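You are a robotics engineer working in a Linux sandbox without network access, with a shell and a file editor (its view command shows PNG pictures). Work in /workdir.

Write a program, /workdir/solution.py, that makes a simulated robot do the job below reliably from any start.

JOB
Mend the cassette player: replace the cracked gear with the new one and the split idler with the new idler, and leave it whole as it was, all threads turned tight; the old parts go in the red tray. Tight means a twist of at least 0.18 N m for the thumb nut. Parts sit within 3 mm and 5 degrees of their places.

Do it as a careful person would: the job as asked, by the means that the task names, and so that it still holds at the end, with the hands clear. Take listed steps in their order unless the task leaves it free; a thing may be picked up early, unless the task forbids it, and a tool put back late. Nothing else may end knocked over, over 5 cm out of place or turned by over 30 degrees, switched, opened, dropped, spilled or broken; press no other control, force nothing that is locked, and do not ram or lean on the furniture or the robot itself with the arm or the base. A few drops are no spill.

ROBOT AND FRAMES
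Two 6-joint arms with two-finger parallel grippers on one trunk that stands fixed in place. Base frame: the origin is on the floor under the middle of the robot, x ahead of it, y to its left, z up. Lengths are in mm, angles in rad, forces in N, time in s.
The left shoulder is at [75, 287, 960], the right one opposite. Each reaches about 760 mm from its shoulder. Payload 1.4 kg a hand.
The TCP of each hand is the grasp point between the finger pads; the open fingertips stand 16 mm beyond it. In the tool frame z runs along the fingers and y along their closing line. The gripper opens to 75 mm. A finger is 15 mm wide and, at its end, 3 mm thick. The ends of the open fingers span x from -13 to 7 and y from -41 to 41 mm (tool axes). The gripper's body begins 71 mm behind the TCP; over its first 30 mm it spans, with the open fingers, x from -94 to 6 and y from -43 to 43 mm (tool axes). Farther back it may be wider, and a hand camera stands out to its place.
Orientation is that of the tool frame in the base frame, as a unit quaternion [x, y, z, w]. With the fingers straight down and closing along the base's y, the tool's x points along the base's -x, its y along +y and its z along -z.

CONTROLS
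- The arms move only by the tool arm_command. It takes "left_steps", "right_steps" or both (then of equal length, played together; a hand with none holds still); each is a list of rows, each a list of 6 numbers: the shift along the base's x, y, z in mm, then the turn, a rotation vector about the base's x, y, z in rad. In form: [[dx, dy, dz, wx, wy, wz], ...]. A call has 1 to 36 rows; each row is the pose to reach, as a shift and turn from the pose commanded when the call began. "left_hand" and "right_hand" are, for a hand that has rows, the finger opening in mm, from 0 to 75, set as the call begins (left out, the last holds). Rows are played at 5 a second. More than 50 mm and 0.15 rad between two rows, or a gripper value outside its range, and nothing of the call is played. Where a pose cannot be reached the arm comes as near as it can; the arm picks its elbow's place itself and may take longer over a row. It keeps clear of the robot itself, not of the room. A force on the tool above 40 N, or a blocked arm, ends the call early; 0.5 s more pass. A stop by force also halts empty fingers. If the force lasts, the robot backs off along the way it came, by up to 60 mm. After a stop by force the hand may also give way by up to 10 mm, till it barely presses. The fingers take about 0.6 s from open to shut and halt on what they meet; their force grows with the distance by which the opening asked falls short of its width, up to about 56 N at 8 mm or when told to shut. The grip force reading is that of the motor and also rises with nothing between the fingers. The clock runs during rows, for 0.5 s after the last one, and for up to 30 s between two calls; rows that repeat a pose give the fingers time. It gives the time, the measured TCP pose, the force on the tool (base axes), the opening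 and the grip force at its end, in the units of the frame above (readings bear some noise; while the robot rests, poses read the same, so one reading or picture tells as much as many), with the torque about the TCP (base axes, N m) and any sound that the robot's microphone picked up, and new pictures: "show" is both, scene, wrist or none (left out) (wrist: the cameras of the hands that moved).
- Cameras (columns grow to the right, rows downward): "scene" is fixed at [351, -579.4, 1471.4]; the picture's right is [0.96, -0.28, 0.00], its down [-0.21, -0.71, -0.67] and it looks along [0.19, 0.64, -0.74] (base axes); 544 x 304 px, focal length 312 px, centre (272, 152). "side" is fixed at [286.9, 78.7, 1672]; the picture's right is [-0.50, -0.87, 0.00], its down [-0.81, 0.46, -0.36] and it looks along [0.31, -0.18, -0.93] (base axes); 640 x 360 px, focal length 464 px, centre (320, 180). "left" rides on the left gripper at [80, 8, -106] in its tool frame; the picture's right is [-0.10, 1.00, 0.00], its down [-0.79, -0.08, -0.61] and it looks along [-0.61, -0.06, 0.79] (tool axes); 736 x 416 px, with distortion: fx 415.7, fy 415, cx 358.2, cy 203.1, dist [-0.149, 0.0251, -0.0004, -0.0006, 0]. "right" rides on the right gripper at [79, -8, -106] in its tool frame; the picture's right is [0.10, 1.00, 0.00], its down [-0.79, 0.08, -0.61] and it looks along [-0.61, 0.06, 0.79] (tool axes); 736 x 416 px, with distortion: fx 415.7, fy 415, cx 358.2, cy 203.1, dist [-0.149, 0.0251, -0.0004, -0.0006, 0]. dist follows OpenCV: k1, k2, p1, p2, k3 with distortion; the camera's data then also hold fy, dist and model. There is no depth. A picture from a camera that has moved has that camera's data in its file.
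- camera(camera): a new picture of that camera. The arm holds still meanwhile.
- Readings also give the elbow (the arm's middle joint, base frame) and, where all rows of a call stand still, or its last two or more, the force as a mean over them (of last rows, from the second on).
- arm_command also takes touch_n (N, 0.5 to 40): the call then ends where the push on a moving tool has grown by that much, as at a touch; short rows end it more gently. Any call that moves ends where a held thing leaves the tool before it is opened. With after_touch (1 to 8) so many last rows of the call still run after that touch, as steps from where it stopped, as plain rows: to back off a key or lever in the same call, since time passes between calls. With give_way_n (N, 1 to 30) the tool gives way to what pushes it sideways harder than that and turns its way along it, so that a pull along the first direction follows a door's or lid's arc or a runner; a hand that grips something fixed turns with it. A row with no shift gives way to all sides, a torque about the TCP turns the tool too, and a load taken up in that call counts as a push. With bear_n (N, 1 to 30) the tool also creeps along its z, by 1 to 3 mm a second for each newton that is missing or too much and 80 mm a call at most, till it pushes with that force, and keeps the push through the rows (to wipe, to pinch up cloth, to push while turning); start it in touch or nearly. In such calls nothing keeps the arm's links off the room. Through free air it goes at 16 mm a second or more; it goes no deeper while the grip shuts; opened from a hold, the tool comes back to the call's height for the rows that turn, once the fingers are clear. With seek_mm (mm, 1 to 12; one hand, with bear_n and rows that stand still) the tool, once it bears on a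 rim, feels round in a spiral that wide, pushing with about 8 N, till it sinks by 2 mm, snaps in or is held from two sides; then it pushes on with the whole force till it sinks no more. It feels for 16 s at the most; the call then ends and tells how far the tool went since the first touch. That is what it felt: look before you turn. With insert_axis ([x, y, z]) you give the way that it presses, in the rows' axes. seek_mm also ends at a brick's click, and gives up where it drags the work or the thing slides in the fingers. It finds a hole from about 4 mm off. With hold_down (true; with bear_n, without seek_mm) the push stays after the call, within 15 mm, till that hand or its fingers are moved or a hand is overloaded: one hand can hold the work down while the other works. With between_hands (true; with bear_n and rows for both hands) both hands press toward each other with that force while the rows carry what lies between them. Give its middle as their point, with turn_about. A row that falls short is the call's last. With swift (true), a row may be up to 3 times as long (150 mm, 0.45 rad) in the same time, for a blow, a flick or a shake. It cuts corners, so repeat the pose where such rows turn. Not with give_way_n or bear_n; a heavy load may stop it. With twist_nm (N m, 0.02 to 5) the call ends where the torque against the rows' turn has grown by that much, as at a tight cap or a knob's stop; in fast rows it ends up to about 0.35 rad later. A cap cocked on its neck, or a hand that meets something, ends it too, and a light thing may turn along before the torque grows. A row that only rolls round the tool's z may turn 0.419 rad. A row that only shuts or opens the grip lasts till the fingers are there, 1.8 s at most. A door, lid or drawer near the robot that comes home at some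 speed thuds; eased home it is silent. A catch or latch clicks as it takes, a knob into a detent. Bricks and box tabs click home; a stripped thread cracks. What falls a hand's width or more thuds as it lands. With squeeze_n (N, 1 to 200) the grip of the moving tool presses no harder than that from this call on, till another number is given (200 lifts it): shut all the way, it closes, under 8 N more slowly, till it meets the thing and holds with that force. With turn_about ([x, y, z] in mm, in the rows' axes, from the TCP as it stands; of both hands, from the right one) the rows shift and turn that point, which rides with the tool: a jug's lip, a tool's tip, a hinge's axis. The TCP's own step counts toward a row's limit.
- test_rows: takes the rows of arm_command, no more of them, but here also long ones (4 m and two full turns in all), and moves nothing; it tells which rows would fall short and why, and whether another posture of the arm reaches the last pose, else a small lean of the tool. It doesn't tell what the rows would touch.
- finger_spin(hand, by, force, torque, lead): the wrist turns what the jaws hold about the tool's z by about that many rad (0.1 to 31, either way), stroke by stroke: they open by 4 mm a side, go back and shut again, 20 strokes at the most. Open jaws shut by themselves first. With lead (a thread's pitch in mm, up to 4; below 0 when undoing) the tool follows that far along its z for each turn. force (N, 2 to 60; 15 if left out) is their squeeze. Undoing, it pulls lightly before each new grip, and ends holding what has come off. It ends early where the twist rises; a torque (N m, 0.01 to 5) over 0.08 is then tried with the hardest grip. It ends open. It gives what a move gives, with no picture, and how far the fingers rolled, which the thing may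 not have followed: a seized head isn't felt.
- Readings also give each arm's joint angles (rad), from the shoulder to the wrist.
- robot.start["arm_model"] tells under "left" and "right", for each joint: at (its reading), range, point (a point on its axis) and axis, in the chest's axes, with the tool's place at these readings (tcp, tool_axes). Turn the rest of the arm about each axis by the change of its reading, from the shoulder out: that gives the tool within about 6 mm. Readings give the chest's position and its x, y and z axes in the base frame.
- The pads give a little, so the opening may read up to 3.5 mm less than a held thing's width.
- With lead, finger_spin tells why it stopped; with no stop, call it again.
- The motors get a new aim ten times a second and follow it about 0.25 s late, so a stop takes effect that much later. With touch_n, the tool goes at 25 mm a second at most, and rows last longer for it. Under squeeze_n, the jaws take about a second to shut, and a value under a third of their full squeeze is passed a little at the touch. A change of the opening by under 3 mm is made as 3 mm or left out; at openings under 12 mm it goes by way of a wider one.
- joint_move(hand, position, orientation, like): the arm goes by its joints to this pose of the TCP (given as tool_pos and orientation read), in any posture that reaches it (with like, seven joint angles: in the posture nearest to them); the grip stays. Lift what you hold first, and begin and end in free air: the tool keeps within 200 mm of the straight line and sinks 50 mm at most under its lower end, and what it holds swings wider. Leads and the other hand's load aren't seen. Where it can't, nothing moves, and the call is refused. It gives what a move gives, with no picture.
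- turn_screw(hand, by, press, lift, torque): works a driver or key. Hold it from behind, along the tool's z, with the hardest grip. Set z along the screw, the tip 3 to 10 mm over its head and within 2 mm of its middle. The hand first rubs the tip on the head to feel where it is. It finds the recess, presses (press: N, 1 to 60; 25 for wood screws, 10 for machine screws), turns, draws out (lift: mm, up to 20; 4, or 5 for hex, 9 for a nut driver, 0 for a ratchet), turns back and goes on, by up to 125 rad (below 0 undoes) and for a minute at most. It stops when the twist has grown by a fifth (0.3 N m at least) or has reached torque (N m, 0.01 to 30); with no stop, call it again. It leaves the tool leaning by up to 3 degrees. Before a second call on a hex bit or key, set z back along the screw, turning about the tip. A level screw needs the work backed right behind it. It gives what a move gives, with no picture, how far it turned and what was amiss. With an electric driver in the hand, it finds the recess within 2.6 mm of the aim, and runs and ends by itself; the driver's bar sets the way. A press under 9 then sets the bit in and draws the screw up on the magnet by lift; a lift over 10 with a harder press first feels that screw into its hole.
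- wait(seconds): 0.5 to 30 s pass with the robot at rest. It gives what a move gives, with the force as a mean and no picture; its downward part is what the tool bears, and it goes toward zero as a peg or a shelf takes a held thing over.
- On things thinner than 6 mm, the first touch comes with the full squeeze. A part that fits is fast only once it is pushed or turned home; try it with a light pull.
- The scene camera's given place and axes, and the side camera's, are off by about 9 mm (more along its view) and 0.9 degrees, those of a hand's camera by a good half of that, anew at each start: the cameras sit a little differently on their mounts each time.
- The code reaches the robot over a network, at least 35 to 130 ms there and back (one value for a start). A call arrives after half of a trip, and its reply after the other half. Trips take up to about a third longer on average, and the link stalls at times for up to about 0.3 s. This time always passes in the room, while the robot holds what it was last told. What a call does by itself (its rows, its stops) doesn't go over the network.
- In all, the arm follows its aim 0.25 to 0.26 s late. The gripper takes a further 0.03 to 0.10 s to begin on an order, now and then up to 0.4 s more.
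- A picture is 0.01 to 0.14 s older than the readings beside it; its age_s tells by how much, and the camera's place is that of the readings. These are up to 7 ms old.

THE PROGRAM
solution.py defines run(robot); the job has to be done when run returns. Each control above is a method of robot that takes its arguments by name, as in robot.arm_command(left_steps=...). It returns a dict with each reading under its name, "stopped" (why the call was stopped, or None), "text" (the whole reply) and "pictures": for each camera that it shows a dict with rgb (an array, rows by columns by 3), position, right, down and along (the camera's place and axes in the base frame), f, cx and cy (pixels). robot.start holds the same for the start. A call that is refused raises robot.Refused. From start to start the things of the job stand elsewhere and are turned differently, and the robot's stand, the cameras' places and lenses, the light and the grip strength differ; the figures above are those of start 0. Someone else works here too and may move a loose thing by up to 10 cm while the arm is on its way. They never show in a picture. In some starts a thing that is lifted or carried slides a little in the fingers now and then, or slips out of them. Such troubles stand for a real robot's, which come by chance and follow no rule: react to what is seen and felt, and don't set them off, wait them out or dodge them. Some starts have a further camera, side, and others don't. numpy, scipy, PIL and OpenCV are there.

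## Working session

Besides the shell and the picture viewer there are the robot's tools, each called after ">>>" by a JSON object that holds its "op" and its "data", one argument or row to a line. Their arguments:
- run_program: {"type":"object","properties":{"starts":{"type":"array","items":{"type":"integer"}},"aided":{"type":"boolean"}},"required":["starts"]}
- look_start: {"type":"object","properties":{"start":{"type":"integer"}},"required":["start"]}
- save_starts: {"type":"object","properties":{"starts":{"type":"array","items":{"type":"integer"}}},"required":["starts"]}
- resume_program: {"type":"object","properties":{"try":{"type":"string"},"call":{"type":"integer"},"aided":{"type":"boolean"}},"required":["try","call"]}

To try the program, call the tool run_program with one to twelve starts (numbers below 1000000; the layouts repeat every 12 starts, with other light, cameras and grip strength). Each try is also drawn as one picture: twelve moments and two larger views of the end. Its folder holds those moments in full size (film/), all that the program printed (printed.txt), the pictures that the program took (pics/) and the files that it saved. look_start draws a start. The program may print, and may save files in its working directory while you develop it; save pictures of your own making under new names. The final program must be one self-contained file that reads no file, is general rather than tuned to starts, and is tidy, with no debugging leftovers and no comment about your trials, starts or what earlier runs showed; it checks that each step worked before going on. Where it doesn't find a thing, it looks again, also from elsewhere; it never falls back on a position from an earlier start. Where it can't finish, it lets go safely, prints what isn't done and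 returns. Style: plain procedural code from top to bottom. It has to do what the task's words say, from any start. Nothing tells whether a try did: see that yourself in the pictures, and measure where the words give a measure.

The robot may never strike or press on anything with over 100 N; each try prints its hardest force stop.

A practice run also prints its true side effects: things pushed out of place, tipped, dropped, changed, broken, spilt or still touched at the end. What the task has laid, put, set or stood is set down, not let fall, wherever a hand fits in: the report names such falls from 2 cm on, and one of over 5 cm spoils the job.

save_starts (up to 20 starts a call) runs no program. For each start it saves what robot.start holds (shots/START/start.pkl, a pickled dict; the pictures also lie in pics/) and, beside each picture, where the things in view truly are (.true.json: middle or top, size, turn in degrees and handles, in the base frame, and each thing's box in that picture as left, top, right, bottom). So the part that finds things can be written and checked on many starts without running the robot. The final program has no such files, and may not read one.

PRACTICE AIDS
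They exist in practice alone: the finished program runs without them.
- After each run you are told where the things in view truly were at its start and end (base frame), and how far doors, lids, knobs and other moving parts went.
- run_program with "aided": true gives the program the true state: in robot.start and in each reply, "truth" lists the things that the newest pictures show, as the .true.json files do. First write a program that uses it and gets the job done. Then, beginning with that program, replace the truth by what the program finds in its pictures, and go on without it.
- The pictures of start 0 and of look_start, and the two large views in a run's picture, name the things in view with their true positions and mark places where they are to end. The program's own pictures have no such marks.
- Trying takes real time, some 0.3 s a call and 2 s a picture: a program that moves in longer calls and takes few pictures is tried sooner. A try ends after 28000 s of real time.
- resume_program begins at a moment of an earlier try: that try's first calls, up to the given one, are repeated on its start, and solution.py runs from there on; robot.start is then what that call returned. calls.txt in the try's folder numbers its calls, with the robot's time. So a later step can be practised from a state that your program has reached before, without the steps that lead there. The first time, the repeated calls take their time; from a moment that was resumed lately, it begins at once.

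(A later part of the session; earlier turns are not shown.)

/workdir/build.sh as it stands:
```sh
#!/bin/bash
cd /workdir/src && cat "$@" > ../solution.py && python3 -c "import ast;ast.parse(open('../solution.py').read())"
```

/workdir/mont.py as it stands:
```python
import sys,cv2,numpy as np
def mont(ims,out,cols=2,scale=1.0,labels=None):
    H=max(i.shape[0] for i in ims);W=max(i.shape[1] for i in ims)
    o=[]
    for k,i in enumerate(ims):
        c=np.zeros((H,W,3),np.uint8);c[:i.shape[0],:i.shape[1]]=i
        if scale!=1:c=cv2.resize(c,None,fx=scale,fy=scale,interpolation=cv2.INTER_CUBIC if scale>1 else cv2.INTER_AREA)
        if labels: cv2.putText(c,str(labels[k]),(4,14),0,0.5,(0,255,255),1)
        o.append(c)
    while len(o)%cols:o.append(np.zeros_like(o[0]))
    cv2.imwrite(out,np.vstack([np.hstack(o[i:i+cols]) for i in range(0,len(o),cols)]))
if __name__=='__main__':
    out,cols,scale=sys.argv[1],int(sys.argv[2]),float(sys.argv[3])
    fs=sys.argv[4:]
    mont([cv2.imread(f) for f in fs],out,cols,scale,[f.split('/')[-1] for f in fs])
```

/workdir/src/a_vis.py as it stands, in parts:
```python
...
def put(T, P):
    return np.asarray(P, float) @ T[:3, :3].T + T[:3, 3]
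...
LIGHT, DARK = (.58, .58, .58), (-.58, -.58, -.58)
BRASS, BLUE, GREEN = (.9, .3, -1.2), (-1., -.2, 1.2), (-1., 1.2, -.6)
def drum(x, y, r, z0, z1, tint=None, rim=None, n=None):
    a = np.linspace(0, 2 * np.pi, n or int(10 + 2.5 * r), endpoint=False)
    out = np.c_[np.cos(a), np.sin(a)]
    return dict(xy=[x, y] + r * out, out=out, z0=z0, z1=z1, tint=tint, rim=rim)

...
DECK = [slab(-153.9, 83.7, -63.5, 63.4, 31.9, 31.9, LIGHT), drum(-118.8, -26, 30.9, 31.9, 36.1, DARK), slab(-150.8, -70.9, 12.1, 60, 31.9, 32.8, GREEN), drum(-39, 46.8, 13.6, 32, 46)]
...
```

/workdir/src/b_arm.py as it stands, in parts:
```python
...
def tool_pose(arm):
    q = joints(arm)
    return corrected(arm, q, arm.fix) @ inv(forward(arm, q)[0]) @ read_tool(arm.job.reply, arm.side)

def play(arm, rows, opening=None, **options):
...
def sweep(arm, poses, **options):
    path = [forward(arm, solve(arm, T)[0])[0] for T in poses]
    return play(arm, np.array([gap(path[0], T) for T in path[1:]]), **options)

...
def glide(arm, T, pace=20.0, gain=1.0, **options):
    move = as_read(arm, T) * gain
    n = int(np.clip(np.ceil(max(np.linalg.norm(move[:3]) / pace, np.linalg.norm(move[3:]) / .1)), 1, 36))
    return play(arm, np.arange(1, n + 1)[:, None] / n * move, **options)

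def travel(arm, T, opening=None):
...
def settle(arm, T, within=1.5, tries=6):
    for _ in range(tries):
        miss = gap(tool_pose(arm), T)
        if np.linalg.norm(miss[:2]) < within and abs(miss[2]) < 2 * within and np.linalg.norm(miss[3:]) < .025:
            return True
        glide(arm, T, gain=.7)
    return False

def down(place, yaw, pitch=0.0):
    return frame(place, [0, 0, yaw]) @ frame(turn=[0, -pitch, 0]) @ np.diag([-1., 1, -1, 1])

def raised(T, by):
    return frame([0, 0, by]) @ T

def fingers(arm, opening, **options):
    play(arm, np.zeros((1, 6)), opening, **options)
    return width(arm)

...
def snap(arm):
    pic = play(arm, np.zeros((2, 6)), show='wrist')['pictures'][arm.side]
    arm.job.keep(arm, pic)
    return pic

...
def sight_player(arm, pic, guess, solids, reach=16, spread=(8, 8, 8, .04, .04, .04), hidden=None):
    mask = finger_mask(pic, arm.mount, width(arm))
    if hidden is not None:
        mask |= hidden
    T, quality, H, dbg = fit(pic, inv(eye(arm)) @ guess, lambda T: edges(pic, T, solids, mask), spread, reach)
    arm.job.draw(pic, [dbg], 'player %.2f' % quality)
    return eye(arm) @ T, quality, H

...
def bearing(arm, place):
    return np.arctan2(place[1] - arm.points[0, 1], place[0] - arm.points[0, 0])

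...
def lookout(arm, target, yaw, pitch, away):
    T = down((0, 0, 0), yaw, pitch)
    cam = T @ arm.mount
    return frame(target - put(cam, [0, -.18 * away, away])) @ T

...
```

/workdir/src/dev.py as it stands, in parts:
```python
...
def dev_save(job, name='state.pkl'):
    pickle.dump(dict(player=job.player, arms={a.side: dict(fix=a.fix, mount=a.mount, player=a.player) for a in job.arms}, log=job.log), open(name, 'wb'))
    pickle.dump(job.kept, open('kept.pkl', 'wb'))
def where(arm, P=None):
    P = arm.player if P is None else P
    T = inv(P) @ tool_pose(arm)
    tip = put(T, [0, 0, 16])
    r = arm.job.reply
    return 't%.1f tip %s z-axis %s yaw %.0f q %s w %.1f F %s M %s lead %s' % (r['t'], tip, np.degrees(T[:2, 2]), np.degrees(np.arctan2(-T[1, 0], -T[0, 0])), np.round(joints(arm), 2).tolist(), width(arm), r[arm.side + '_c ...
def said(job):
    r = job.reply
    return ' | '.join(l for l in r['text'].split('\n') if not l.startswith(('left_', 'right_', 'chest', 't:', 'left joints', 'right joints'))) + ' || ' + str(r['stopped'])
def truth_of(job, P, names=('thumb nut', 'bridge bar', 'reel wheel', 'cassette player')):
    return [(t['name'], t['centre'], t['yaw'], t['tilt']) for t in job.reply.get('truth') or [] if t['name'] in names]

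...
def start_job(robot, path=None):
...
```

>>> {"op": "resume_program", "data": {
  "try": "008_start10",
  "call": 21,
  "aided": true
}}

```text
start 10: the program ran to its end; ended at 229 s after 91 calls; force stops 0; side effects: none; picture: runs/010_start10/film.png
truly, at the start (base frame, mm): cassette player middle [461.0, -96.0, 776.0], turned -94.0 degrees; gear middle [457.0, 150.0, 748.0], turned -88.0 degrees; idler middle [558.0, 154.0, 748.0], turned -137.0 degrees; reel wheel middle [468.0, -131.0, 782.0], turned -94.0 degrees; bridge bar middle [468.0, -131.0, 797.0], turned -94.0 degrees; thumb nut middle [472.0, -66.0, 808.0], turned -94.0 degrees; thumb nut middle [463.0, -196.0, 808.0], turned -94.0 degrees; cracked gear middle [447.0, -106.0, 777.0], turned -94.0 degrees; split idler middle [487.0, -153.0, 777.0], turned -94.0 degrees; deck scrap top [526.0, -333.0, 744.0], turned -93.0 degrees; blue tray middle [521.0, 173.0, 746.0], turned -88.0 degrees; red tray middle [526.0, -333.0, 752.0], turned -93.0 degrees
truly, at the end (base frame, mm): cassette player middle [461.0, -96.0, 776.0], turned -94.0 degrees; gear middle [457.0, 150.0, 748.0], turned -88.0 degrees; idler middle [558.0, 154.0, 748.0], turned -137.0 degrees; reel wheel middle [467.0, -131.0, 782.0], turned -94.0 degrees; bridge bar middle [467.0, -131.0, 797.0], turned -94.0 degrees; thumb nut middle [472.0, -67.0, 808.0], turned -94.0 degrees; thumb nut middle [463.0, -196.0, 814.0], turned 160.0 degrees; cracked gear middle [447.0, -106.0, 777.0], turned -94.0 degrees; split idler middle [486.0, -153.0, 777.0], turned -94.0 degrees; deck scrap top [526.0, -333.0, 744.0], turned -93.0 degrees; red tray middle [526.0, -333.0, 752.0], turned -93.0 degrees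; blue tray middle [521.0, 173.0, 746.0], turned -88.0 degrees; orange t-shirt middle [641.0, 433.0, 781.0], its own corners (two of the hem, then the upper outer ends) [[640.0, 422.0, 783.0], [648.0, 426.0, 745.0], [660.0, 493.0, 745.0], [698.0, 390.0, 745.0]], the middle of its top edge [702.0, 438.0, 746.0], 17% lying open; leaflet middle [889.0, -71.0, 873.0], turned -73.0 degrees; teal tray middle [650.0, 440.0, 746.0], turned -90.0 degrees; yellow tub middle [660.0, -592.0, 762.0], turned -90.0 degrees
F [2.2, 0.5, 0.4] M [0.03, 0.0, 0.06] lead [ 0.7 -0.7  5.  -0.1 -0.1 -0. ]
ready t196.9 tip [65.4 -0.9 73.5] z-axis [-0.3 -0.3] yaw 28 q [0.11, 0.69, 1.5, 0.94, 1.5, 1.34] w 42.2 F [2.2, 0.5, 0.4] M [0.03, 0.0, 0.06] lead [ 0.7 -0.7  5.  -0.1 -0.1 -0. ]
shut  t198.5 tip [64.9 -0.6 73.2] z-axis [-0.5 -0.2] yaw 28 q [0.11, 0.69, 1.51, 0.94, 1.49, 1.34] w 24.2 F [-8.8, 0.3, -0.9] M [-0.09, -0.05, -0.1] lead [ 0.4 -1.1  5.3 -0.2  0.   0.3]
turnd t203.7 tip [63.5 -0.6 73.3] z-axis [-0.9 -1.1] yaw -161 q [0.32, 0.67, 1.52, 0.95, 1.49, -1.44] w 24.2 F [4.9, 2.2, 0.0] M [-0.05, 0.16, -0.04] lead [ 0.1 -2.5  5.8 -0.7 -1.   0.5]
[('thumb nut', [472.0, -67.0, 808.0], -94.0, 0), ('thumb nut', [463.0, -196.0, 814.0], -11.0, 0)]
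pull  t205.6 tip [63.7 -2.  73.8] z-axis [-0.7 -1.4] yaw -161 q [0.32, 0.67, 1.52, 0.96, 1.49, -1.44] w 24.2 F [-0.7, -0.1, -3.4] M [-0.05, 0.08, -0.02] lead [ 1.4 -2.4 15.3 -0.5 -1.3  0.4]
open  t207.3 tip [63.9 -2.  72.3] z-axis [-0.8 -1.4] yaw -160 q [0.32, 0.67, 1.53, 0.95, 1.49, -1.45] w 42.2 F [3.0, 0.4, -1.0] M [0.12, 0.0, -0.03] lead [ 1.4 -2.2  6.8 -0.6 -1.2  0.1]
back  t212.5 tip [64.2 -2.  75.1] z-axis [-0.5 -0.2] yaw 28 q [0.12, 0.68, 1.51, 0.94, 1.5, 1.34] w 42.2 F [-2.5, 0.6, -1.1] M [0.04, -0.04, -0.01] lead [ 1.8 -2.   4.1 -0.2  0.  -0.2]
ready t213.3 tip [64.2  0.8 76.9] z-axis [-0.2  0.2] yaw 28 q [0.12, 0.68, 1.5, 0.95, 1.5, 1.34] w 42.2 F [-10.4, -0.9, -1.2] M [0.07, -0.06, 0.05] lead [ 0.4 -2.4  1.9 -0.1  0.4 -0.1]
shut  t214.8 tip [65.9  1.  77.6] z-axis [-0.1  0.2] yaw 28 q [0.11, 0.68, 1.5, 0.95, 1.5, 1.34] w 24.0 F [-0.5, -0.6, -0.4] M [0.04, -0.07, 0.04] lead [ 0.3 -0.7  1.2  0.1  0.4  0.1]
turnd t220.2 tip [60.8 -1.8 77. ] z-axis [-1.6 -1.1] yaw -161 q [0.32, 0.66, 1.52, 0.96, 1.48, -1.44] w 24.0 F [-7.2, -1.7, 0.3] M [0.17, -0.03, -0.1] lead [ 2.3 -5.6  2.3 -1.2 -0.9  0.2]
[('thumb nut', [472.0, -67.0, 808.0], -94.0, 0), ('thumb nut', [463.0, -196.0, 814.0], 160.0, 0)]
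pull  t222.2 tip [62.9 -2.1 77.9] z-axis [-1.4 -1.3] yaw -161 q [0.32, 0.66, 1.52, 0.96, 1.48, -1.45] w 24.0 F [-2.5, -0.9, -2.9] M [0.03, -0.01, -0.1] lead [ 2.7 -3.6 11.4 -1.1 -1.1  0.2]
open  t223.9 tip [63.3  0.2 77.4] z-axis [-1.3 -0.9] yaw -161 q [0.32, 0.66, 1.52, 0.96, 1.49, -1.45] w 42.0 F [-0.1, 1.1, 1.8] M [0.09, 0.07, -0.03] lead [ 0.6 -3.   1.9 -0.9 -0.7  0.2]
back  t229.0 tip [65.1 -0.7 74.3] z-axis [-0.3 -0.2] yaw 28 q [0.12, 0.69, 1.5, 0.94, 1.5, 1.34] w 42.0 F [-1.1, 0.6, -0.2] M [-0.02, 0.02, 0.04] lead [ 1.9 -1.6  5.3 -0.2  0.   0. ]
```

```bash
cd /workdir && cat runs/010_start10/printed.txt | cut -c1-220
```

```text
ready t38.8 tip [66.   0.5 70.9] z-axis [-0.2 -0.1] yaw 28 q [0.11, 0.69, 1.51, 0.93, 1.5, 1.34] w 43.0 F [-3.3, 0.5, 0.7] M [-0.03, 0.06, -0.02] lead [-0.8 -0.3 -1.1  0.1  0.6  0.1]
shut  t40.4 tip [65.9  0.9 69.8] z-axis [-0.5  0.2] yaw 28 q [0.11, 0.69, 1.51, 0.92, 1.5, 1.34] w 24.1 F [-2.2, 1.1, 0.4] M [-0.02, -0.07, -0.01] lead [-1.2 -0.4 -0.  -0.2  0.9  0.2]
turnd t45.6 tip [63.  -0.5 69.2] z-axis [-1.1 -0.6] yaw -161 q [0.32, 0.67, 1.55, 0.92, 1.49, -1.44] w 24.1 F [-6.5, -1.3, 1.6] M [-0.03, -0.29, -0.09] lead [-0.1 -3.3  1.2 -0.9 -0.9  0.5]
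[('thumb nut', [472.0, -66.0, 808.0], -94.0, 0), ('thumb nut', [463.0, -196.0, 809.0], 75.0, 0)]
pull  t47.6 tip [63.8 -1.5 69.5] z-axis [-0.9 -0.7] yaw -161 q [0.32, 0.67, 1.55, 0.93, 1.49, -1.44] w 24.1 F [-7.1, -1.8, -1.7] M [0.07, -0.22, -0.09] lead [ 0.9 -2.6 10.8 -0.7 -1.1  0.4]
open  t49.1 tip [63.8 -2.7 66.9] z-axis [-1.  -0.6] yaw -161 q [0.32, 0.67, 1.56, 0.91, 1.49, -1.44] w 42.1 F [1.9, 0.5, 0.9] M [0.06, 0.04, -0.01] lead [ 2.1 -2.7  3.5 -0.8 -1.   0.4]
back  t54.3 tip [64.9 -1.3 65.9] z-axis [-0.1 -0.7] yaw 28 q [0.12, 0.7, 1.51, 0.93, 1.5, 1.34] w 42.1 F [10.6, 1.1, -1.3] M [0.04, 0.13, 0.05] lead [ 0.7 -1.7  4.6  0.1  0.1 -0.3]
ready t54.3 tip [64.9 -1.3 65.9] z-axis [-0.1 -0.7] yaw 28 q [0.12, 0.7, 1.51, 0.93, 1.5, 1.34] w 42.1 F [10.6, 1.1, -1.3] M [0.04, 0.13, 0.05] lead [ 0.7 -1.7  4.6  0.1  0.1 -0.3]
shut  t55.8 tip [65.5  0.9 67. ] z-axis [-0.5 -0.4] yaw 28 q [0.11, 0.7, 1.5, 0.93, 1.5, 1.34] w 24.1 F [2.3, 0.7, -1.0] M [0.06, -0.01, 0.01] lead [-1.4 -0.7  3.5 -0.2  0.4  0.2]
turnd t61.0 tip [62.3 -0.7 66.4] z-axis [-1.2 -0.3] yaw -161 q [0.33, 0.67, 1.56, 0.91, 1.49, -1.44] w 24.1 F [4.1, 1.2, 0.5] M [-0.07, 0.09, -0.06] lead [-0.  -4.   4.6 -1.  -0.7  0.4]
[('thumb nut', [472.0, -66.0, 808.0], -94.0, 0), ('thumb nut', [463.0, -196.0, 809.0], -112.0, 0)]
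pull  t63.0 tip [62.9 -2.1 67. ] z-axis [-1.1 -0.7] yaw -161 q [0.33, 0.67, 1.56, 0.92, 1.49, -1.44] w 24.1 F [0.7, 0.1, -4.8] M [-0.03, -0.07, -0.1] lead [ 1.4 -3.6 14.  -0.9 -1.1  0.4]
open  t64.7 tip [64.  -0.9 66.7] z-axis [-0.7 -0.4] yaw -160 q [0.32, 0.67, 1.56, 0.91, 1.5, -1.44] w 42.1 F [1.7, 0.4, -0.8] M [0.06, 0.01, 0.0] lead [ 0.3 -2.4  4.4 -0.5 -0.8  0. ]
back  t69.8 tip [65.  -2.3 67.2] z-axis [-0.1 -0.8] yaw 28 q [0.12, 0.7, 1.51, 0.94, 1.5, 1.35] w 42.1 F [3.2, -0.6, 0.0] M [-0.01, -0.04, 0.07] lead [ 1.6 -1.6  4.   0.1 -0.1  0.2]
ready t70.6 tip [65.8 -0.2 68.1] z-axis [-0.3 -0.2] yaw 28 q [0.11, 0.7, 1.51, 0.93, 1.5, 1.34] w 42.1 F [1.3, 0.4, -0.6] M [-0.02, 0.02, -0.04] lead [ 1.3 -0.8  4.6  0.1  0.1  0.3]
shut  t72.2 tip [65.2  0.8 68.5] z-axis [-0.5 -0.1] yaw 28 q [0.11, 0.7, 1.51, 0.92, 1.5, 1.34] w 24.3 F [-0.8, 1.2, -0.5] M [-0.03, -0.04, -0.04] lead [ 0.3 -1.3  4.1 -0.1  0.2  0.3]
turnd t77.3 tip [63.3 -0.8 68.2] z-axis [-0.7 -1.4] yaw -161 q [0.32, 0.68, 1.52, 0.94, 1.49, -1.44] w 24.3 F [1.4, 0.8, -0.6] M [0.07, -0.26, -0.09] lead [ 1.4 -3.2  5.1 -0.6 -1.3  0.7]
[('thumb nut', [472.0, -66.0, 808.0], -94.0, 0), ('thumb nut', [463.0, -196.0, 810.0], 58.0, 0)]
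pull  t79.3 tip [63.6 -2.  69. ] z-axis [-0.6 -1.6] yaw -161 q [0.32, 0.68, 1.52, 0.95, 1.49, -1.44] w 24.3 F [-4.2, -1.5, -6.3] M [0.0, -0.16, -0.09] lead [ 2.6 -3.  14.3 -0.5 -1.6  0.6]
open  t81.0 tip [63.7  0.1 68.4] z-axis [-0.5 -1.3] yaw -161 q [0.32, 0.68, 1.52, 0.94, 1.5, -1.45] w 42.4 F [2.2, 1.0, -1.8] M [0.06, 0.06, -0.05] lead [ 0.6 -2.7  4.9 -0.4 -1.2  0.3]
back  t86.2 tip [66.2 -0.2 69.6] z-axis [-0.4 -0.4] yaw 28 q [0.11, 0.7, 1.5, 0.94, 1.5, 1.34] w 42.4 F [7.1, 0.8, 0.2] M [0.0, 0.07, 0.04] lead [ 1.3 -0.4  3.8 -0.1 -0.1  0. ]
ready t86.2 tip [66.2 -0.2 69.6] z-axis [-0.4 -0.4] yaw 28 q [0.11, 0.7, 1.5, 0.94, 1.5, 1.34] w 42.4 F [7.1, 0.8, 0.2] M [0.0, 0.07, 0.04] lead [ 1.3 -0.4  3.8 -0.1 -0.1  0. ]
shut  t87.7 tip [65.8  1.  70.1] z-axis [-0.5  0.1] yaw 28 q [0.11, 0.7, 1.51, 0.93, 1.5, 1.34] w 24.1 F [1.7, 0.2, -0.3] M [-0.08, -0.11, -0.01] lead [ 0.2 -0.6  3.3 -0.2  0.4  0.2]
turnd t92.9 tip [62.9 -0.3 69.6] z-axis [-1.3 -1. ] yaw -161 q [0.32, 0.67, 1.53, 0.94, 1.49, -1.45] w 24.1 F [4.3, 2.7, 0.9] M [0.02, 0.1, -0.1] lead [ 0.9 -3.4  4.3 -1.1 -0.9  0.4]
[('thumb nut', [472.0, -66.0, 808.0], -94.0, 0), ('thumb nut', [463.0, -196.0, 810.0], -131.0, 0)]
pull  t94.8 tip [63.3 -1.9 70.4] z-axis [-1.2 -1.4] yaw -161 q [0.32, 0.67, 1.53, 0.94, 1.49, -1.45] w 24.1 F [-1.0, -0.4, -1.9] M [-0.01, -0.02, -0.06] lead [ 2.4 -3.1 13.5 -1.1 -1.2  0.4]
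open  t96.5 tip [64.2 -1.6 69.7] z-axis [-0.9 -1.3] yaw -161 q [0.32, 0.68, 1.53, 0.94, 1.49, -1.45] w 42.1 F [0.4, 0.3, 0.3] M [0.13, 0.06, -0.04] lead [ 2.2 -2.3  4.2 -0.8 -1.2  0.4]
back  t101.8 tip [66.1  0.6 70.7] z-axis [-0.4 -0.2] yaw 28 q [0.11, 0.7, 1.5, 0.94, 1.5, 1.34] w 42.1 F [10.7, 1.5, -1.5] M [0.08, 0.08, 0.08] lead [ 0.6 -0.4  3.4 -0.   0.1  0. ]
ready t101.8 tip [66.1  0.6 70.7] z-axis [-0.4 -0.2] yaw 28 q [0.11, 0.7, 1.5, 0.94, 1.5, 1.34] w 42.1 F [10.7, 1.5, -1.5] M [0.08, 0.08, 0.08] lead [ 0.6 -0.4  3.4 -0.   0.1  0. ]
shut  t103.6 tip [65.7  1.2 70.8] z-axis [-0.6 -0.1] yaw 28 q [0.11, 0.7, 1.5, 0.94, 1.49, 1.34] w 24.2 F [8.1, 1.1, -0.3] M [-0.04, 0.08, -0.08] lead [-0.1 -0.6  3.2 -0.3  0.2  0.2]
turnd t108.8 tip [62.2 -0.7 70.4] z-axis [-1.1 -1.4] yaw -161 q [0.32, 0.68, 1.52, 0.95, 1.49, -1.44] w 24.3 F [5.3, 2.1, 0.6] M [0.07, -0.05, -0.08] lead [ 1.2 -4.2  4.2 -1.  -1.3  0.5]
[('thumb nut', [472.0, -66.0, 808.0], -94.0, 0), ('thumb nut', [463.0, -196.0, 811.0], 41.0, 0)]
pull  t110.7 tip [63.9 -1.4 70.8] z-axis [-0.9 -1.7] yaw -161 q [0.32, 0.68, 1.52, 0.96, 1.49, -1.45] w 24.3 F [1.0, 0.3, -2.1] M [0.02, -0.09, -0.07] lead [ 1.9 -2.6 13.8 -0.8 -1.6  0.4]
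open  t112.4 tip [63.5 -1.2 70. ] z-axis [-1.  -1.3] yaw -161 q [0.32, 0.68, 1.53, 0.94, 1.49, -1.45] w 42.4 F [2.3, 1.6, -0.4] M [0.07, 0.08, -0.01] lead [ 1.8 -3.   4.6 -0.9 -1.2  0.4]
back  t117.6 tip [65.2  0.8 70.5] z-axis [-0.3 -0.5] yaw 28 q [0.11, 0.7, 1.49, 0.94, 1.5, 1.34] w 42.4 F [7.4, 2.0, 0.0] M [-0.02, 0.05, 0.07] lead [ 0.2 -1.3  4.3  0.  -0.2  0. ]
ready t117.6 tip [65.2  0.8 70.5] z-axis [-0.3 -0.5] yaw 28 q [0.11, 0.7, 1.49, 0.94, 1.5, 1.34] w 42.4 F [7.4, 2.0, 0.0] M [-0.02, 0.05, 0.07] lead [ 0.2 -1.3  4.3  0.  -0.2  0. ]
shut  t119.3 tip [64.3  1.1 70.4] z-axis [-0.3 -0.3] yaw 28 q [0.12, 0.7, 1.5, 0.94, 1.5, 1.34] w 24.2 F [10.7, 0.4, 0.9] M [0.0, 0.06, 0.05] lead [-0.1 -2.2  4.3 -0.  -0.   0.2]
turnd t124.5 tip [62.7 -0.7 70.1] z-axis [-1.  -1.3] yaw -161 q [0.32, 0.68, 1.52, 0.94, 1.49, -1.44] w 24.2 F [7.9, 4.2, -0.3] M [0.02, -0.01, -0.09] lead [ 1.2 -3.8  5.2 -0.9 -1.2  0.6]
[('thumb nut', [472.0, -66.0, 808.0], -94.0, 0), ('thumb nut', [463.0, -196.0, 811.0], -148.0, 0)]
pull  t126.4 tip [63.  -2.  70.6] z-axis [-0.9 -1.5] yaw -161 q [0.32, 0.68, 1.52, 0.95, 1.49, -1.44] w 24.2 F [0.0, 0.8, -5.0] M [0.01, -0.01, -0.06] lead [ 2.5 -3.6 14.7 -0.8 -1.4  0.5]
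open  t128.1 tip [63.2 -0.7 70.1] z-axis [-1.  -1.3] yaw -160 q [0.32, 0.68, 1.53, 0.94, 1.49, -1.45] w 42.2 F [2.7, 0.5, -0.8] M [0.1, 0.04, -0.03] lead [ 1.3 -3.3  5.2 -0.9 -1.2  0.1]
back  t133.3 tip [65.8  0.7 70.8] z-axis [-0.6 -0.5] yaw 28 q [0.11, 0.7, 1.49, 0.94, 1.5, 1.33] w 42.2 F [4.2, 0.9, -0.6] M [0.0, 0.04, 0.03] lead [ 0.4 -0.6  4.7 -0.2 -0.1 -0.1]
ready t133.3 tip [65.8  0.7 70.8] z-axis [-0.6 -0.5] yaw 28 q [0.11, 0.7, 1.49, 0.94, 1.5, 1.33] w 42.2 F [4.2, 0.9, -0.6] M [0.0, 0.04, 0.03] lead [ 0.4 -0.6  4.7 -0.2 -0.1 -0.1]
shut  t134.8 tip [65.5  1.  71.5] z-axis [-0.5 -0.2] yaw 28 q [0.11, 0.7, 1.5, 0.94, 1.5, 1.34] w 24.1 F [2.6, 0.4, -0.2] M [0.03, 0.05, -0.01] lead [ 0.1 -0.9  4.  -0.2  0.1  0.3]
turnd t140.0 tip [62.7 -0.8 71.5] z-axis [-1.2 -1.3] yaw -161 q [0.32, 0.68, 1.52, 0.95, 1.48, -1.44] w 24.1 F [4.1, 2.3, 0.7] M [0.0, -0.01, -0.01] lead [ 1.3 -3.7  4.6 -1.1 -1.2  0.6]
[('thumb nut', [472.0, -66.0, 808.0], -94.0, 0), ('thumb nut', [463.0, -196.0, 812.0], 24.0, 0)]
pull  t141.9 tip [63.2 -1.8 71.7] z-axis [-1.1 -1.7] yaw -161 q [0.32, 0.68, 1.52, 0.96, 1.48, -1.44] w 24.1 F [-2.2, -0.9, -1.8] M [0.01, -0.04, -0.05] lead [ 2.3 -3.3 14.4 -1.1 -1.5  0.5]
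open  t143.7 tip [64.6 -0.  71.5] z-axis [-0.5 -1.1] yaw -160 q [0.32, 0.68, 1.52, 0.95, 1.5, -1.45] w 42.1 F [1.8, 0.9, 0.1] M [0.05, 0.06, -0.06] lead [ 0.8 -1.9  4.7 -0.4 -1.1  0.2]
back  t148.8 tip [65.3  0.  71.5] z-axis [-0.5 -0.4] yaw 28 q [0.11, 0.7, 1.5, 0.94, 1.5, 1.33] w 42.1 F [-1.0, 0.4, -0.5] M [0.01, 0.0, 0.07] lead [ 1.  -1.3  4.8 -0.2 -0.  -0.3]
ready t148.8 tip [65.3  0.  71.5] z-axis [-0.5 -0.4] yaw 28 q [0.11, 0.7, 1.5, 0.94, 1.5, 1.33] w 42.1 F [-1.0, 0.4, -0.5] M [0.01, 0.0, 0.07] lead [ 1.  -1.3  4.8 -0.2 -0.  -0.3]
shut  t150.6 tip [64.8  0.4 72. ] z-axis [-0.4 -0.3] yaw 28 q [0.11, 0.7, 1.5, 0.94, 1.5, 1.34] w 24.3 F [3.7, 0.7, -0.3] M [-0.06, 0.11, 0.04] lead [ 0.6 -1.7  4.2 -0.1  0.1  0. ]
turnd t155.8 tip [63.5 -0.7 72. ] z-axis [-0.8 -1.3] yaw -161 q [0.32, 0.68, 1.52, 0.95, 1.49, -1.44] w 24.3 F [3.9, 2.1, -0.4] M [0.04, -0.2, -0.08] lead [ 1.3 -3.   4.8 -0.7 -1.3  0.6]
[('thumb nut', [472.0, -66.0, 808.0], -94.0, 0), ('thumb nut', [463.0, -196.0, 812.0], -165.0, 0)]
pull  t157.7 tip [64.2 -1.7 72.4] z-axis [-0.7 -1.6] yaw -161 q [0.32, 0.68, 1.52, 0.96, 1.49, -1.44] w 24.3 F [-0.9, -0.4, -3.2] M [0.01, -0.16, -0.02] lead [ 2.3 -2.4 14.4 -0.6 -1.5  0.6]
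open  t159.4 tip [63.4 -1.1 71.2] z-axis [-0.8 -1.2] yaw -160 q [0.32, 0.67, 1.53, 0.95, 1.49, -1.45] w 42.4 F [2.5, 1.0, 0.5] M [0.11, 0.04, -0.04] lead [ 1.7 -3.1  5.6 -0.7 -1.1  0.2]
back  t164.6 tip [65.2  0.  73. ] z-axis [-0.5 -0.4] yaw 28 q [0.11, 0.69, 1.5, 0.94, 1.5, 1.34] w 42.4 F [4.4, 1.0, -0.3] M [-0.01, 0.01, 0.05] lead [ 1.  -1.3  3.9 -0.2 -0.   0. ]
ready t164.6 tip [65.2  0.  73. ] z-axis [-0.5 -0.4] yaw 28 q [0.11, 0.69, 1.5, 0.94, 1.5, 1.34] w 42.4 F [4.4, 1.0, -0.3] M [-0.01, 0.01, 0.05] lead [ 1.  -1.3  3.9 -0.2 -0.   0. ]
shut  t166.3 tip [64.7  0.3 73.7] z-axis [-0.6 -0. ] yaw 28 q [0.11, 0.69, 1.5, 0.94, 1.49, 1.34] w 24.1 F [3.5, 0.9, 0.1] M [-0.01, 0.11, -0.01] lead [ 0.8 -1.7  3.2 -0.2  0.3  0.3]
turnd t171.5 tip [63.3 -0.5 73.5] z-axis [-1.  -1.3] yaw -161 q [0.32, 0.67, 1.52, 0.96, 1.49, -1.44] w 24.1 F [6.4, 2.0, -0.1] M [-0.05, 0.05, -0.11] lead [ 1.1 -3.1  4.  -0.9 -1.2  0.6]
[('thumb nut', [472.0, -67.0, 808.0], -94.0, 0), ('thumb nut', [463.0, -196.0, 813.0], 6.0, 0)]
pull  t173.5 tip [63.7 -1.8 74.1] z-axis [-1.  -1.6] yaw -161 q [0.32, 0.67, 1.52, 0.96, 1.49, -1.44] w 24.1 F [-1.2, -0.8, -5.9] M [0.05, -0.1, -0.04] lead [ 2.4 -2.8 13.4 -0.9 -1.5  0.6]
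open  t175.2 tip [63.4 -1.  72.5] z-axis [-1.  -1.2] yaw -161 q [0.32, 0.67, 1.53, 0.95, 1.49, -1.45] w 42.1 F [2.0, 0.7, 0.3] M [0.09, 0.09, -0.01] lead [ 1.6 -3.1  5.  -0.9 -1.1  0.4]
back  t180.6 tip [65.5  1.7 73.2] z-axis [-0.3 -0.3] yaw 28 q [0.11, 0.7, 1.49, 0.95, 1.5, 1.34] w 42.1 F [10.8, 1.2, -0.7] M [0.06, 0.06, 0.08] lead [-0.6 -0.8  4.5 -0.  -0.   0.2]
ready t181.3 tip [65.3 -0.4 73.6] z-axis [-0.5 -0.4] yaw 28 q [0.11, 0.69, 1.5, 0.95, 1.5, 1.34] w 42.1 F [2.9, 0.5, -0.2] M [-0.01, 0.05, 0.02] lead [ 0.2 -0.7  4.2 -0.2 -0.1  0.1]
shut  t182.9 tip [65.2  0.7 73.8] z-axis [-0.5 -0.2] yaw 28 q [0.11, 0.69, 1.5, 0.94, 1.5, 1.34] w 24.2 F [2.5, 0.5, 0.1] M [-0.06, 0.15, 0.03] lead [-0.8 -0.6  4.  -0.2  0.   0.1]
turnd t188.1 tip [63.3 -0.3 74.3] z-axis [-1.  -1.2] yaw -161 q [0.32, 0.67, 1.52, 0.96, 1.49, -1.45] w 24.2 F [9.6, 3.7, -0.3] M [-0.12, 0.23, -0.07] lead [-0.3 -2.5  4.1 -0.8 -1.   0.5]
[('thumb nut', [472.0, -67.0, 808.0], -94.0, 0), ('thumb nut', [463.0, -196.0, 813.0], 178.0, 0)]
pull  t190.0 tip [63.6 -2.  74.6] z-axis [-0.9 -1.5] yaw -161 q [0.32, 0.67, 1.52, 0.96, 1.49, -1.45] w 24.2 F [1.4, 0.6, -4.1] M [-0.01, 0.07, -0.06] lead [ 1.4 -2.3 13.8 -0.8 -1.4  0.4]
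open  t191.7 tip [63.4 -1.6 74.5] z-axis [-1.1 -1. ] yaw -160 q [0.32, 0.66, 1.53, 0.95, 1.49, -1.45] w 42.2 F [3.3, 1.0, -0.6] M [0.12, 0.05, -0.04] lead [ 1.1 -2.4  3.9 -0.9 -0.8  0.3]
back  t196.9 tip [65.4 -0.9 73.5] z-axis [-0.3 -0.3] yaw 28 q [0.11, 0.69, 1.5, 0.94, 1.5, 1.34] w 42.2 F [2.2, 0.5, 0.4] M [0.03, 0.0, 0.06] lead [ 0.7 -0.7  5.  -0.1 -0.1 -0. ]
ready t196.9 tip [65.4 -0.9 73.5] z-axis [-0.3 -0.3] yaw 28 q [0.11, 0.69, 1.5, 0.94, 1.5, 1.34] w 42.2 F [2.2, 0.5, 0.4] M [0.03, 0.0, 0.06] lead [ 0.7 -0.7  5.  -0.1 -0.1 -0. ]
shut  t198.5 tip [64.9 -0.6 73.2] z-axis [-0.5 -0.2] yaw 28 q [0.11, 0.69, 1.51, 0.94, 1.49, 1.34] w 24.2 F [-8.8, 0.3, -0.9] M [-0.09, -0.05, -0.1] lead [ 0.4 -1.1  5.3 -0.2  0.   0.3]
turnd t203.7 tip [63.5 -0.6 73.3] z-axis [-0.9 -1.1] yaw -161 q [0.32, 0.67, 1.52, 0.95, 1.49, -1.44] w 24.2 F [4.9, 2.2, 0.0] M [-0.05, 0.16, -0.04] lead [ 0.1 -2.5  5.8 -0.7 -1.   0.5]
[('thumb nut', [472.0, -67.0, 808.0], -94.0, 0), ('thumb nut', [463.0, -196.0, 814.0], -11.0, 0)]
pull  t205.6 tip [63.7 -2.  73.8] z-axis [-0.7 -1.4] yaw -161 q [0.32, 0.67, 1.52, 0.96, 1.49, -1.44] w 24.2 F [-0.7, -0.1, -3.4] M [-0.05, 0.08, -0.02] lead [ 1.4 -2.4 15.3 -0.5 -1.3  0.4]
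open  t207.3 tip [63.9 -2.  72.3] z-axis [-0.8 -1.4] yaw -160 q [0.32, 0.67, 1.53, 0.95, 1.49, -1.45] w 42.2 F [3.0, 0.4, -1.0] M [0.12, 0.0, -0.03] lead [ 1.4 -2.2  6.8 -0.6 -1.2  0.1]
back  t212.5 tip [64.2 -2.  75.1] z-axis [-0.5 -0.2] yaw 28 q [0.12, 0.68, 1.51, 0.94, 1.5, 1.34] w 42.2 F [-2.5, 0.6, -1.1] M [0.04, -0.04, -0.01] lead [ 1.8 -2.   4.1 -0.2  0.  -0.2]
ready t213.3 tip [64.2  0.8 76.9] z-axis [-0.2  0.2] yaw 28 q [0.12, 0.68, 1.5, 0.95, 1.5, 1.34] w 42.2 F [-10.4, -0.9, -1.2] M [0.07, -0.06, 0.05] lead [ 0.4 -2.4  1.9 -0.1  0.4 -0.1]
shut  t214.8 tip [65.9  1.  77.6] z-axis [-0.1  0.2] yaw 28 q [0.11, 0.68, 1.5, 0.95, 1.5, 1.34] w 24.0 F [-0.5, -0.6, -0.4] M [0.04, -0.07, 0.04] lead [ 0.3 -0.7  1.2  0.1  0.4  0.1]
turnd t220.2 tip [60.8 -1.8 77. ] z-axis [-1.6 -1.1] yaw -161 q [0.32, 0.66, 1.52, 0.96, 1.48, -1.44] w 24.0 F [-7.2, -1.7, 0.3] M [0.17, -0.03, -0.1] lead [ 2.3 -5.6  2.3 -1.2 -0.9  0.2]
[('thumb nut', [472.0, -67.0, 808.0], -94.0, 0), ('thumb nut', [463.0, -196.0, 814.0], 160.0, 0)]
pull  t222.2 tip [62.9 -2.1 77.9] z-axis [-1.4 -1.3] yaw -161 q [0.32, 0.66, 1.52, 0.96, 1.48, -1.45] w 24.0 F [-2.5, -0.9, -2.9] M [0.03, -0.01, -0.1] lead [ 2.7 -3.6 11.4 -1.1 -1.1  0.2]
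open  t223.9 tip [63.3  0.2 77.4] z-axis [-1.3 -0.9] yaw -161 q [0.32, 0.66, 1.52, 0.96, 1.49, -1.45] w 42.0 F [-0.1, 1.1, 1.8] M [0.09, 0.07, -0.03] lead [ 0.6 -3.   1.9 -0.9 -0.7  0.2]
back  t229.0 tip [65.1 -0.7 74.3] z-axis [-0.3 -0.2] yaw 28 q [0.12, 0.69, 1.5, 0.94, 1.5, 1.34] w 42.0 F [-1.1, 0.6, -0.2] M [-0.02, 0.02, 0.04] lead [ 1.9 -1.6  5.3 -0.2  0.   0. ]
```

```bash
cd /workdir && tail -2 runs/010_start10/calls.txt && cat > src/x1.py <<'E'

def run(robot):
    job = start_job(robot, '/workdir/runs/008_start10/state.pkl')
    L, R = job.arms
    R.goal = raised(R.goal, 4)
    try:
        def at(turn, z):
            nut = put(R.player, [65, 0, z + 16])
            return down(nut, bearing(R, nut) + turn)
        z = 72.5
        for k in range(14):
            settle(R, at(-1.5, z), 1.5)
            fingers(R, 0, squeeze_n=30)
            z0 = tool_pose(R)[2, 3]
            sweep(R, [at(a, z + min(8, 8 * (a + 1.5))) for a in np.linspace(-1.5, 1.5, 24)])
            snap(R); print(k, round(tool_pose(R)[2, 3] - z0, 1), truth_of(job, None, ['thumb nut'])[-1:], said(job))
            if tool_pose(R)[2, 3] - z0 > 4:
                glide(R, raised(tool_pose(R), 25), 8); snap(R); print(where(R), truth_of(job, None))
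                break
            play(R, np.array([[0, 0, -8, 0, 0, 0.]]))
            fingers(R, 42)
            sweep(R, [at(a, z) for a in np.linspace(1.5, -1.5, 24)])
            z += .45
    finally:
        dev_save(job)
E
./build.sh a_vis.py b_arm.py dev.py x1.py
```

```text
111 223.9 s arm_command
112 229.0 s arm_command
```

>>> {"op": "resume_program", "data": {
  "try": "010_start10",
  "call": 112,
  "aided": true
}}

```text
start 10: the program ran to its end; ended at 239 s after 5 calls; force stops 0; side effects: deck nut1 is still touched; picture: runs/011_start10/film.png
truly, at the start (base frame, mm): cassette player middle [461.0, -96.0, 776.0], turned -94.0 degrees; gear middle [457.0, 150.0, 748.0], turned -88.0 degrees; idler middle [558.0, 154.0, 748.0], turned -137.0 degrees; reel wheel middle [468.0, -131.0, 782.0], turned -94.0 degrees; bridge bar middle [468.0, -131.0, 797.0], turned -94.0 degrees; thumb nut middle [472.0, -66.0, 808.0], turned -94.0 degrees; thumb nut middle [463.0, -196.0, 808.0], turned -94.0 degrees; cracked gear middle [447.0, -106.0, 777.0], turned -94.0 degrees; split idler middle [487.0, -153.0, 777.0], turned -94.0 degrees; deck scrap top [526.0, -333.0, 744.0], turned -93.0 degrees; blue tray middle [521.0, 173.0, 746.0], turned -88.0 degrees; red tray middle [526.0, -333.0, 752.0], turned -93.0 degrees
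truly, at the end (base frame, mm): cassette player middle [461.0, -96.0, 776.0], turned -94.0 degrees; gear middle [457.0, 150.0, 748.0], turned -88.0 degrees; idler middle [558.0, 154.0, 748.0], turned -137.0 degrees; reel wheel middle [467.0, -131.0, 782.0], turned -94.0 degrees; bridge bar middle [467.0, -131.0, 797.0], turned -94.0 degrees; thumb nut middle [472.0, -67.0, 808.0], turned -94.0 degrees; thumb nut middle [464.0, -201.0, 845.0], turned -28.0 degrees; cracked gear middle [447.0, -106.0, 777.0], turned -94.0 degrees; split idler middle [486.0, -153.0, 777.0], turned -94.0 degrees; deck scrap top [526.0, -333.0, 744.0], turned -93.0 degrees; red tray middle [526.0, -333.0, 752.0], turned -93.0 degrees; blue tray middle [521.0, 173.0, 746.0], turned -88.0 degrees; orange t-shirt middle [641.0, 433.0, 781.0], its own corners (two of the hem, then the upper outer ends) [[640.0, 422.0, 783.0], [648.0, 426.0, 745.0], [660.0, 493.0, 745.0], [698.0, 390.0, 745.0]], the middle of its top edge [702.0, 438.0, 746.0], 17% lying open; leaflet middle [889.0, -71.0, 873.0], turned -73.0 degrees; teal tray middle [650.0, 440.0, 746.0], turned -90.0 degrees
0 8.5 [('thumb nut', [464.0, -201.0, 824.0], -29.0, 1)]  || None
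t239.1 tip [ 66.4   0.  103.8] z-axis [-0.5 -1.3] yaw -161 q [0.32, 0.63, 1.46, 1.06, 1.5, -1.45] w 24.3 F [0.1, 0.6, -1.2] M [0.05, -0.04, -0.01] lead [-0.7  1.3  7.3 -0.3 -1.1  0.2] [('cassette player', [461.0, -96.0, 776.0], -94.0, 0), ('reel wheel', [467.0, -131.0, 782.0], -94.0, 0), ('bridge bar', [467.0, -131.0, 797.0], -94.0, 0), ('thumb nut', [472.0, -67.0, 808.0], -94.0, 0), ('thumb nut', [464.0, -201.0, 845.0], -28.0, 1)]
```

```bash
cd /workdir && python3 mont.py v/a.png 2 1.2 $(ls runs/011_start10/pics/*right.png | tail -2)
```

```text
(no output)
```

View /workdir/v/a.png

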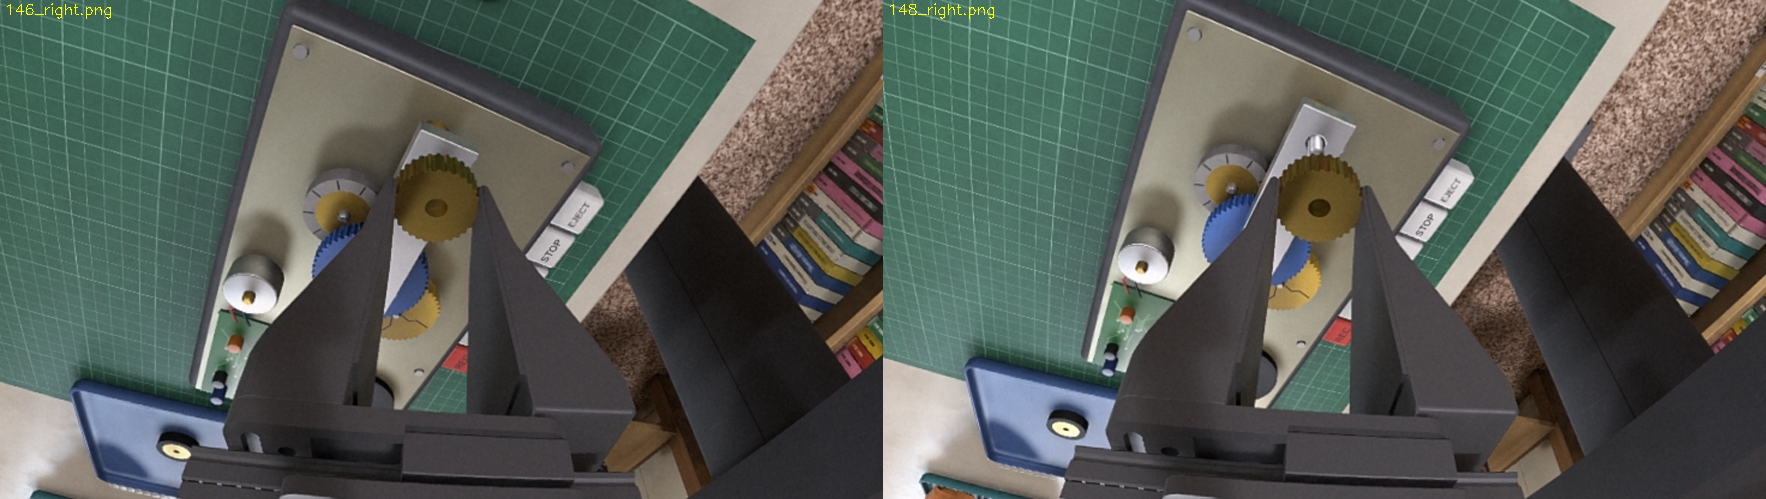

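```bash
cd /workdir && cat > src/c_task.py <<'E'

def part(solids, grip, size):
    return SimpleNamespace(solids=solids, grip=grip, size=size)

NUT = part([drum(0, 0, 12.6, 0, 14, BRASS), drum(0, 0, 3.05, 14.02, 14.02, DARK)], 6, 25)

def moved(solids, T):
    return [dict(s, xy=s['xy'] @ T[:2, :2].T + T[:2, 3], out=s['out'] @ T[:2, :2].T, z0=s['z0'] + T[2, 3], z1=s['z1'] + T[2, 3]) for s in solids]

def unscrew(arm, x):
    def at(turn, z):
        nut = put(arm.player, [x, 0, z + 16])
        return down(nut, bearing(arm, nut) + turn)
    z = 67.5
    travel(arm, at(-1.5, 100), 42)
    glide(arm, at(-1.5, z + 8), 10)
    for k in range(20):
        settle(arm, at(-1.5, z), 1.5)
        fingers(arm, 0, squeeze_n=30)
        z0 = tool_pose(arm)[2, 3]
        up = 8 if k > 9 else 0
        sweep(arm, [at(a, z + min(up, 8 * (a + 1.5))) for a in np.linspace(-1.5, 1.5, 24)])
        print(k, round(tool_pose(arm)[2, 3] - z0, 1), end='; ')
        if tool_pose(arm)[2, 3] - z0 > 4:
            glide(arm, raised(tool_pose(arm), 25), 8)
            return
        if up: play(arm, np.array([[0, 0, -up, 0, 0, 0.]]))
        fingers(arm, 42)
        sweep(arm, [at(a, z) for a in np.linspace(1.5, -1.5, 24)])
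        z += .45

def tip_pose(arm, place, yaw):
    return down(put(arm.player, np.array(place) + [0, 0, 16]), yaw)

def pyaw(arm):
    return np.arctan2(arm.player[1, 0], arm.player[0, 0])

def crude_place(arm, place, yaw, opening):
    T = tip_pose(arm, place, yaw)
    travel(arm, tip_pose(arm, [*place[:2], 105], yaw))
    glide(arm, raised(T, 8), 12); settle(arm, raised(T, 6))
    glide(arm, raised(T, -5), 3); print('placed', where(arm))
    fingers(arm, opening)
    glide(arm, tip_pose(arm, [*place[:2], 105], yaw), 12)

def crude_pick(arm, place, yaw, opening):
    T = tip_pose(arm, place, yaw)
    travel(arm, tip_pose(arm, [*place[:2], 105], yaw), opening)
    settle(arm, tip_pose(arm, [*place[:2], 85], yaw), 2.5)
    arm.player, q, H = sight_player(arm, snap(arm), arm.player, DECK)
    T = tip_pose(arm, place, yaw)
    glide(arm, raised(T, 8), 12); settle(arm, raised(T, 6)); settle(arm, T, 1.2)
    fingers(arm, 0, squeeze_n=20); print('shut', q, where(arm)); snap(arm)
    glide(arm, tip_pose(arm, [*place[:2], 105], yaw), 5); print('up', where(arm), said(arm.job)); snap(arm)
E
cat > src/x1.py <<'E'

def run(robot):
    job = start_job(robot, '/workdir/runs/008_start10/state.pkl')
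    L, R = job.arms
    R.goal = raised(R.goal, 4)
    try:
        Y = pyaw(R) + np.pi / 2
        crude_place(R, [130, -70, 9], Y + .3, 42)
        unscrew(R, -65)
        print(truth_of(job, None))
        crude_place(R, [170, -70, 7], Y + .3, 42)
        crude_pick(R, [15, 0, 54], Y + np.pi / 2, 40); print(truth_of(job, None))
        crude_place(R, [150, -50, 1], Y + np.pi / 2, 40) if False else None
        travel(R, down([420, -420, 850], 0)); glide(R, down([420, -420, 752], 0), 8); print(where(R)); fingers(R, 40); glide(R, down([420, -420, 850], 0), 12)
        for yaw, pitch, away in ((Y, .6, 150), (Y + .9, .3, 150)):
            travel(R, lookout(R, put(R.player, [0, 0, 50]), yaw, 0, away + 40), 75); snap(R)
    finally:
        dev_save(job)
E
./build.sh a_vis.py b_arm.py c_task.py dev.py x1.py; tail -1 runs/011_start10/calls.txt
```

```text
117 239.1 s arm_command
```

>>> {"op": "resume_program", "data": {
  "try": "011_start10",
  "call": 117,
  "aided": true
}}

```text
start 10: the program ran to its end; ended at 469 s after 98 calls; force stops 0; side effects: none; picture: runs/012_start10/film.png
truly, at the start (base frame, mm): cassette player middle [461.0, -96.0, 776.0], turned -94.0 degrees; gear middle [457.0, 150.0, 748.0], turned -88.0 degrees; idler middle [558.0, 154.0, 748.0], turned -137.0 degrees; reel wheel middle [468.0, -131.0, 782.0], turned -94.0 degrees; bridge bar middle [468.0, -131.0, 797.0], turned -94.0 degrees; thumb nut middle [472.0, -66.0, 808.0], turned -94.0 degrees; thumb nut middle [463.0, -196.0, 808.0], turned -94.0 degrees; cracked gear middle [447.0, -106.0, 777.0], turned -94.0 degrees; split idler middle [487.0, -153.0, 777.0], turned -94.0 degrees; deck scrap top [526.0, -333.0, 744.0], turned -93.0 degrees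; blue tray middle [521.0, 173.0, 746.0], turned -88.0 degrees; red tray middle [526.0, -333.0, 752.0], turned -93.0 degrees
truly, at the end (base frame, mm): cassette player middle [461.0, -96.0, 776.0], turned -94.0 degrees; gear middle [457.0, 150.0, 748.0], turned -88.0 degrees; idler middle [558.0, 154.0, 748.0], turned -137.0 degrees; reel wheel middle [467.0, -131.0, 782.0], turned -94.0 degrees; bridge bar middle [456.0, -430.0, 744.0], turned -176.0 degrees; thumb nut middle [385.0, -297.0, 747.0], turned -134.0 degrees; thumb nut middle [387.0, -256.0, 747.0], turned -120.0 degrees; cracked gear middle [447.0, -106.0, 777.0], turned -94.0 degrees; split idler middle [486.0, -153.0, 777.0], turned -94.0 degrees; deck scrap top [526.0, -333.0, 744.0], turned -93.0 degrees; red tray middle [526.0, -333.0, 752.0], turned -93.0 degrees; blue tray middle [521.0, 173.0, 746.0], turned -88.0 degrees; orange t-shirt middle [641.0, 433.0, 781.0], its own corners (two of the hem, then the upper outer ends) [[640.0, 422.0, 783.0], [648.0, 426.0, 745.0], [660.0, 493.0, 745.0], [698.0, 390.0, 745.0]], the middle of its top edge [702.0, 438.0, 746.0], 17% lying open; leaflet middle [889.0, -71.0, 873.0], turned -73.0 degrees; teal tray middle [650.0, 440.0, 746.0], turned -90.0 degrees
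placed t246.4 tip [130.1 -70.5   6.8] z-axis [-0.5  0. ] yaw 107 q [0.11, 0.66, 1.86, 0.61, 1.5, -0.05] w 24.2 F [-1.7, -0.8, 1.8] M [-0.02, -0.1, -0.01] lead [-1.8  0.  -6.   0.8  0.2  0.1]
0 -0.4; 1 -0.1; 2 0.1; 3 -1.6; 4 -0.1; 5 -0.4; 6 -0.7; 7 -0.2; 8 -0.7; 9 -0.4; 10 0.1; 11 0.7; 12 5.4; [('cassette player', [461.0, -96.0, 776.0], -94.0, 0), ('reel wheel', [467.0, -131.0, 782.0], -94.0, 0), ('bridge bar', [467.0, -131.0, 797.0], -94.0, 0), ('thumb nut', [475.0, -72.0, 845.0], -28.0, 1), ('thumb nut', [387.0, -257.0, 747.0], -119.0, 0)]
placed t435.1 tip [170.5 -68.8   7.9] z-axis [-0.3  0.1] yaw 107 q [0.0, 0.64, 1.89, 0.6, 1.51, -0.16] w 24.0 F [-2.9, -0.3, 5.0] M [0.0, 0.0, 0.03] lead [ -3.    2.7 -10.4   1.1   0.4  -0.1]
shut 0.6353765776609703 t448.9 tip [16.3  0.4 52.2] z-axis [ 0.3 -0.4] yaw 180 q [0.42, 0.83, 1.33, 0.97, 1.51, -1.01] w 21.6 F [-8.8, -2.7, 1.6] M [-0.03, -0.09, -0.04] lead [-1.3  1.5 -2.4  0.3  0.5  0.1]
up t452.7 tip [16.3 -1.3 98.4] z-axis [ 0.7 -0.9] yaw 180 q [0.42, 0.78, 1.24, 1.13, 1.51, -1.01] w 21.6 F [0.0, 0.3, -1.2] M [-0.01, -0.06, -0.01] lead [-0.3  1.   4.1  1.  -0.1  0.2]  || None
[('cassette player', [461.0, -96.0, 776.0], -94.0, 0), ('reel wheel', [467.0, -131.0, 782.0], -94.0, 0), ('bridge bar', [466.0, -132.0, 843.0], -94.0, 1), ('thumb nut', [385.0, -297.0, 747.0], -134.0, 0), ('thumb nut', [387.0, -256.0, 747.0], -120.0, 0)]
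t459.6 tip [302.7  -3.4   3.6] z-axis [0.5 0.3] yaw 98 q [-0.33, 0.89, 1.46, 0.78, 1.52, -0.33] w 21.6 F [0.3, -0.1, 0.9] M [-0.03, 0.0, 0.0] lead [-2.5  0.9 -4.   0.9 -0.1 -0.2]
```

```bash
cd /workdir && python3 mont.py v/a.png 2 1.25 $(ls runs/012_start10/pics/*right.png | tail -4)
```

```text
(no output)
```

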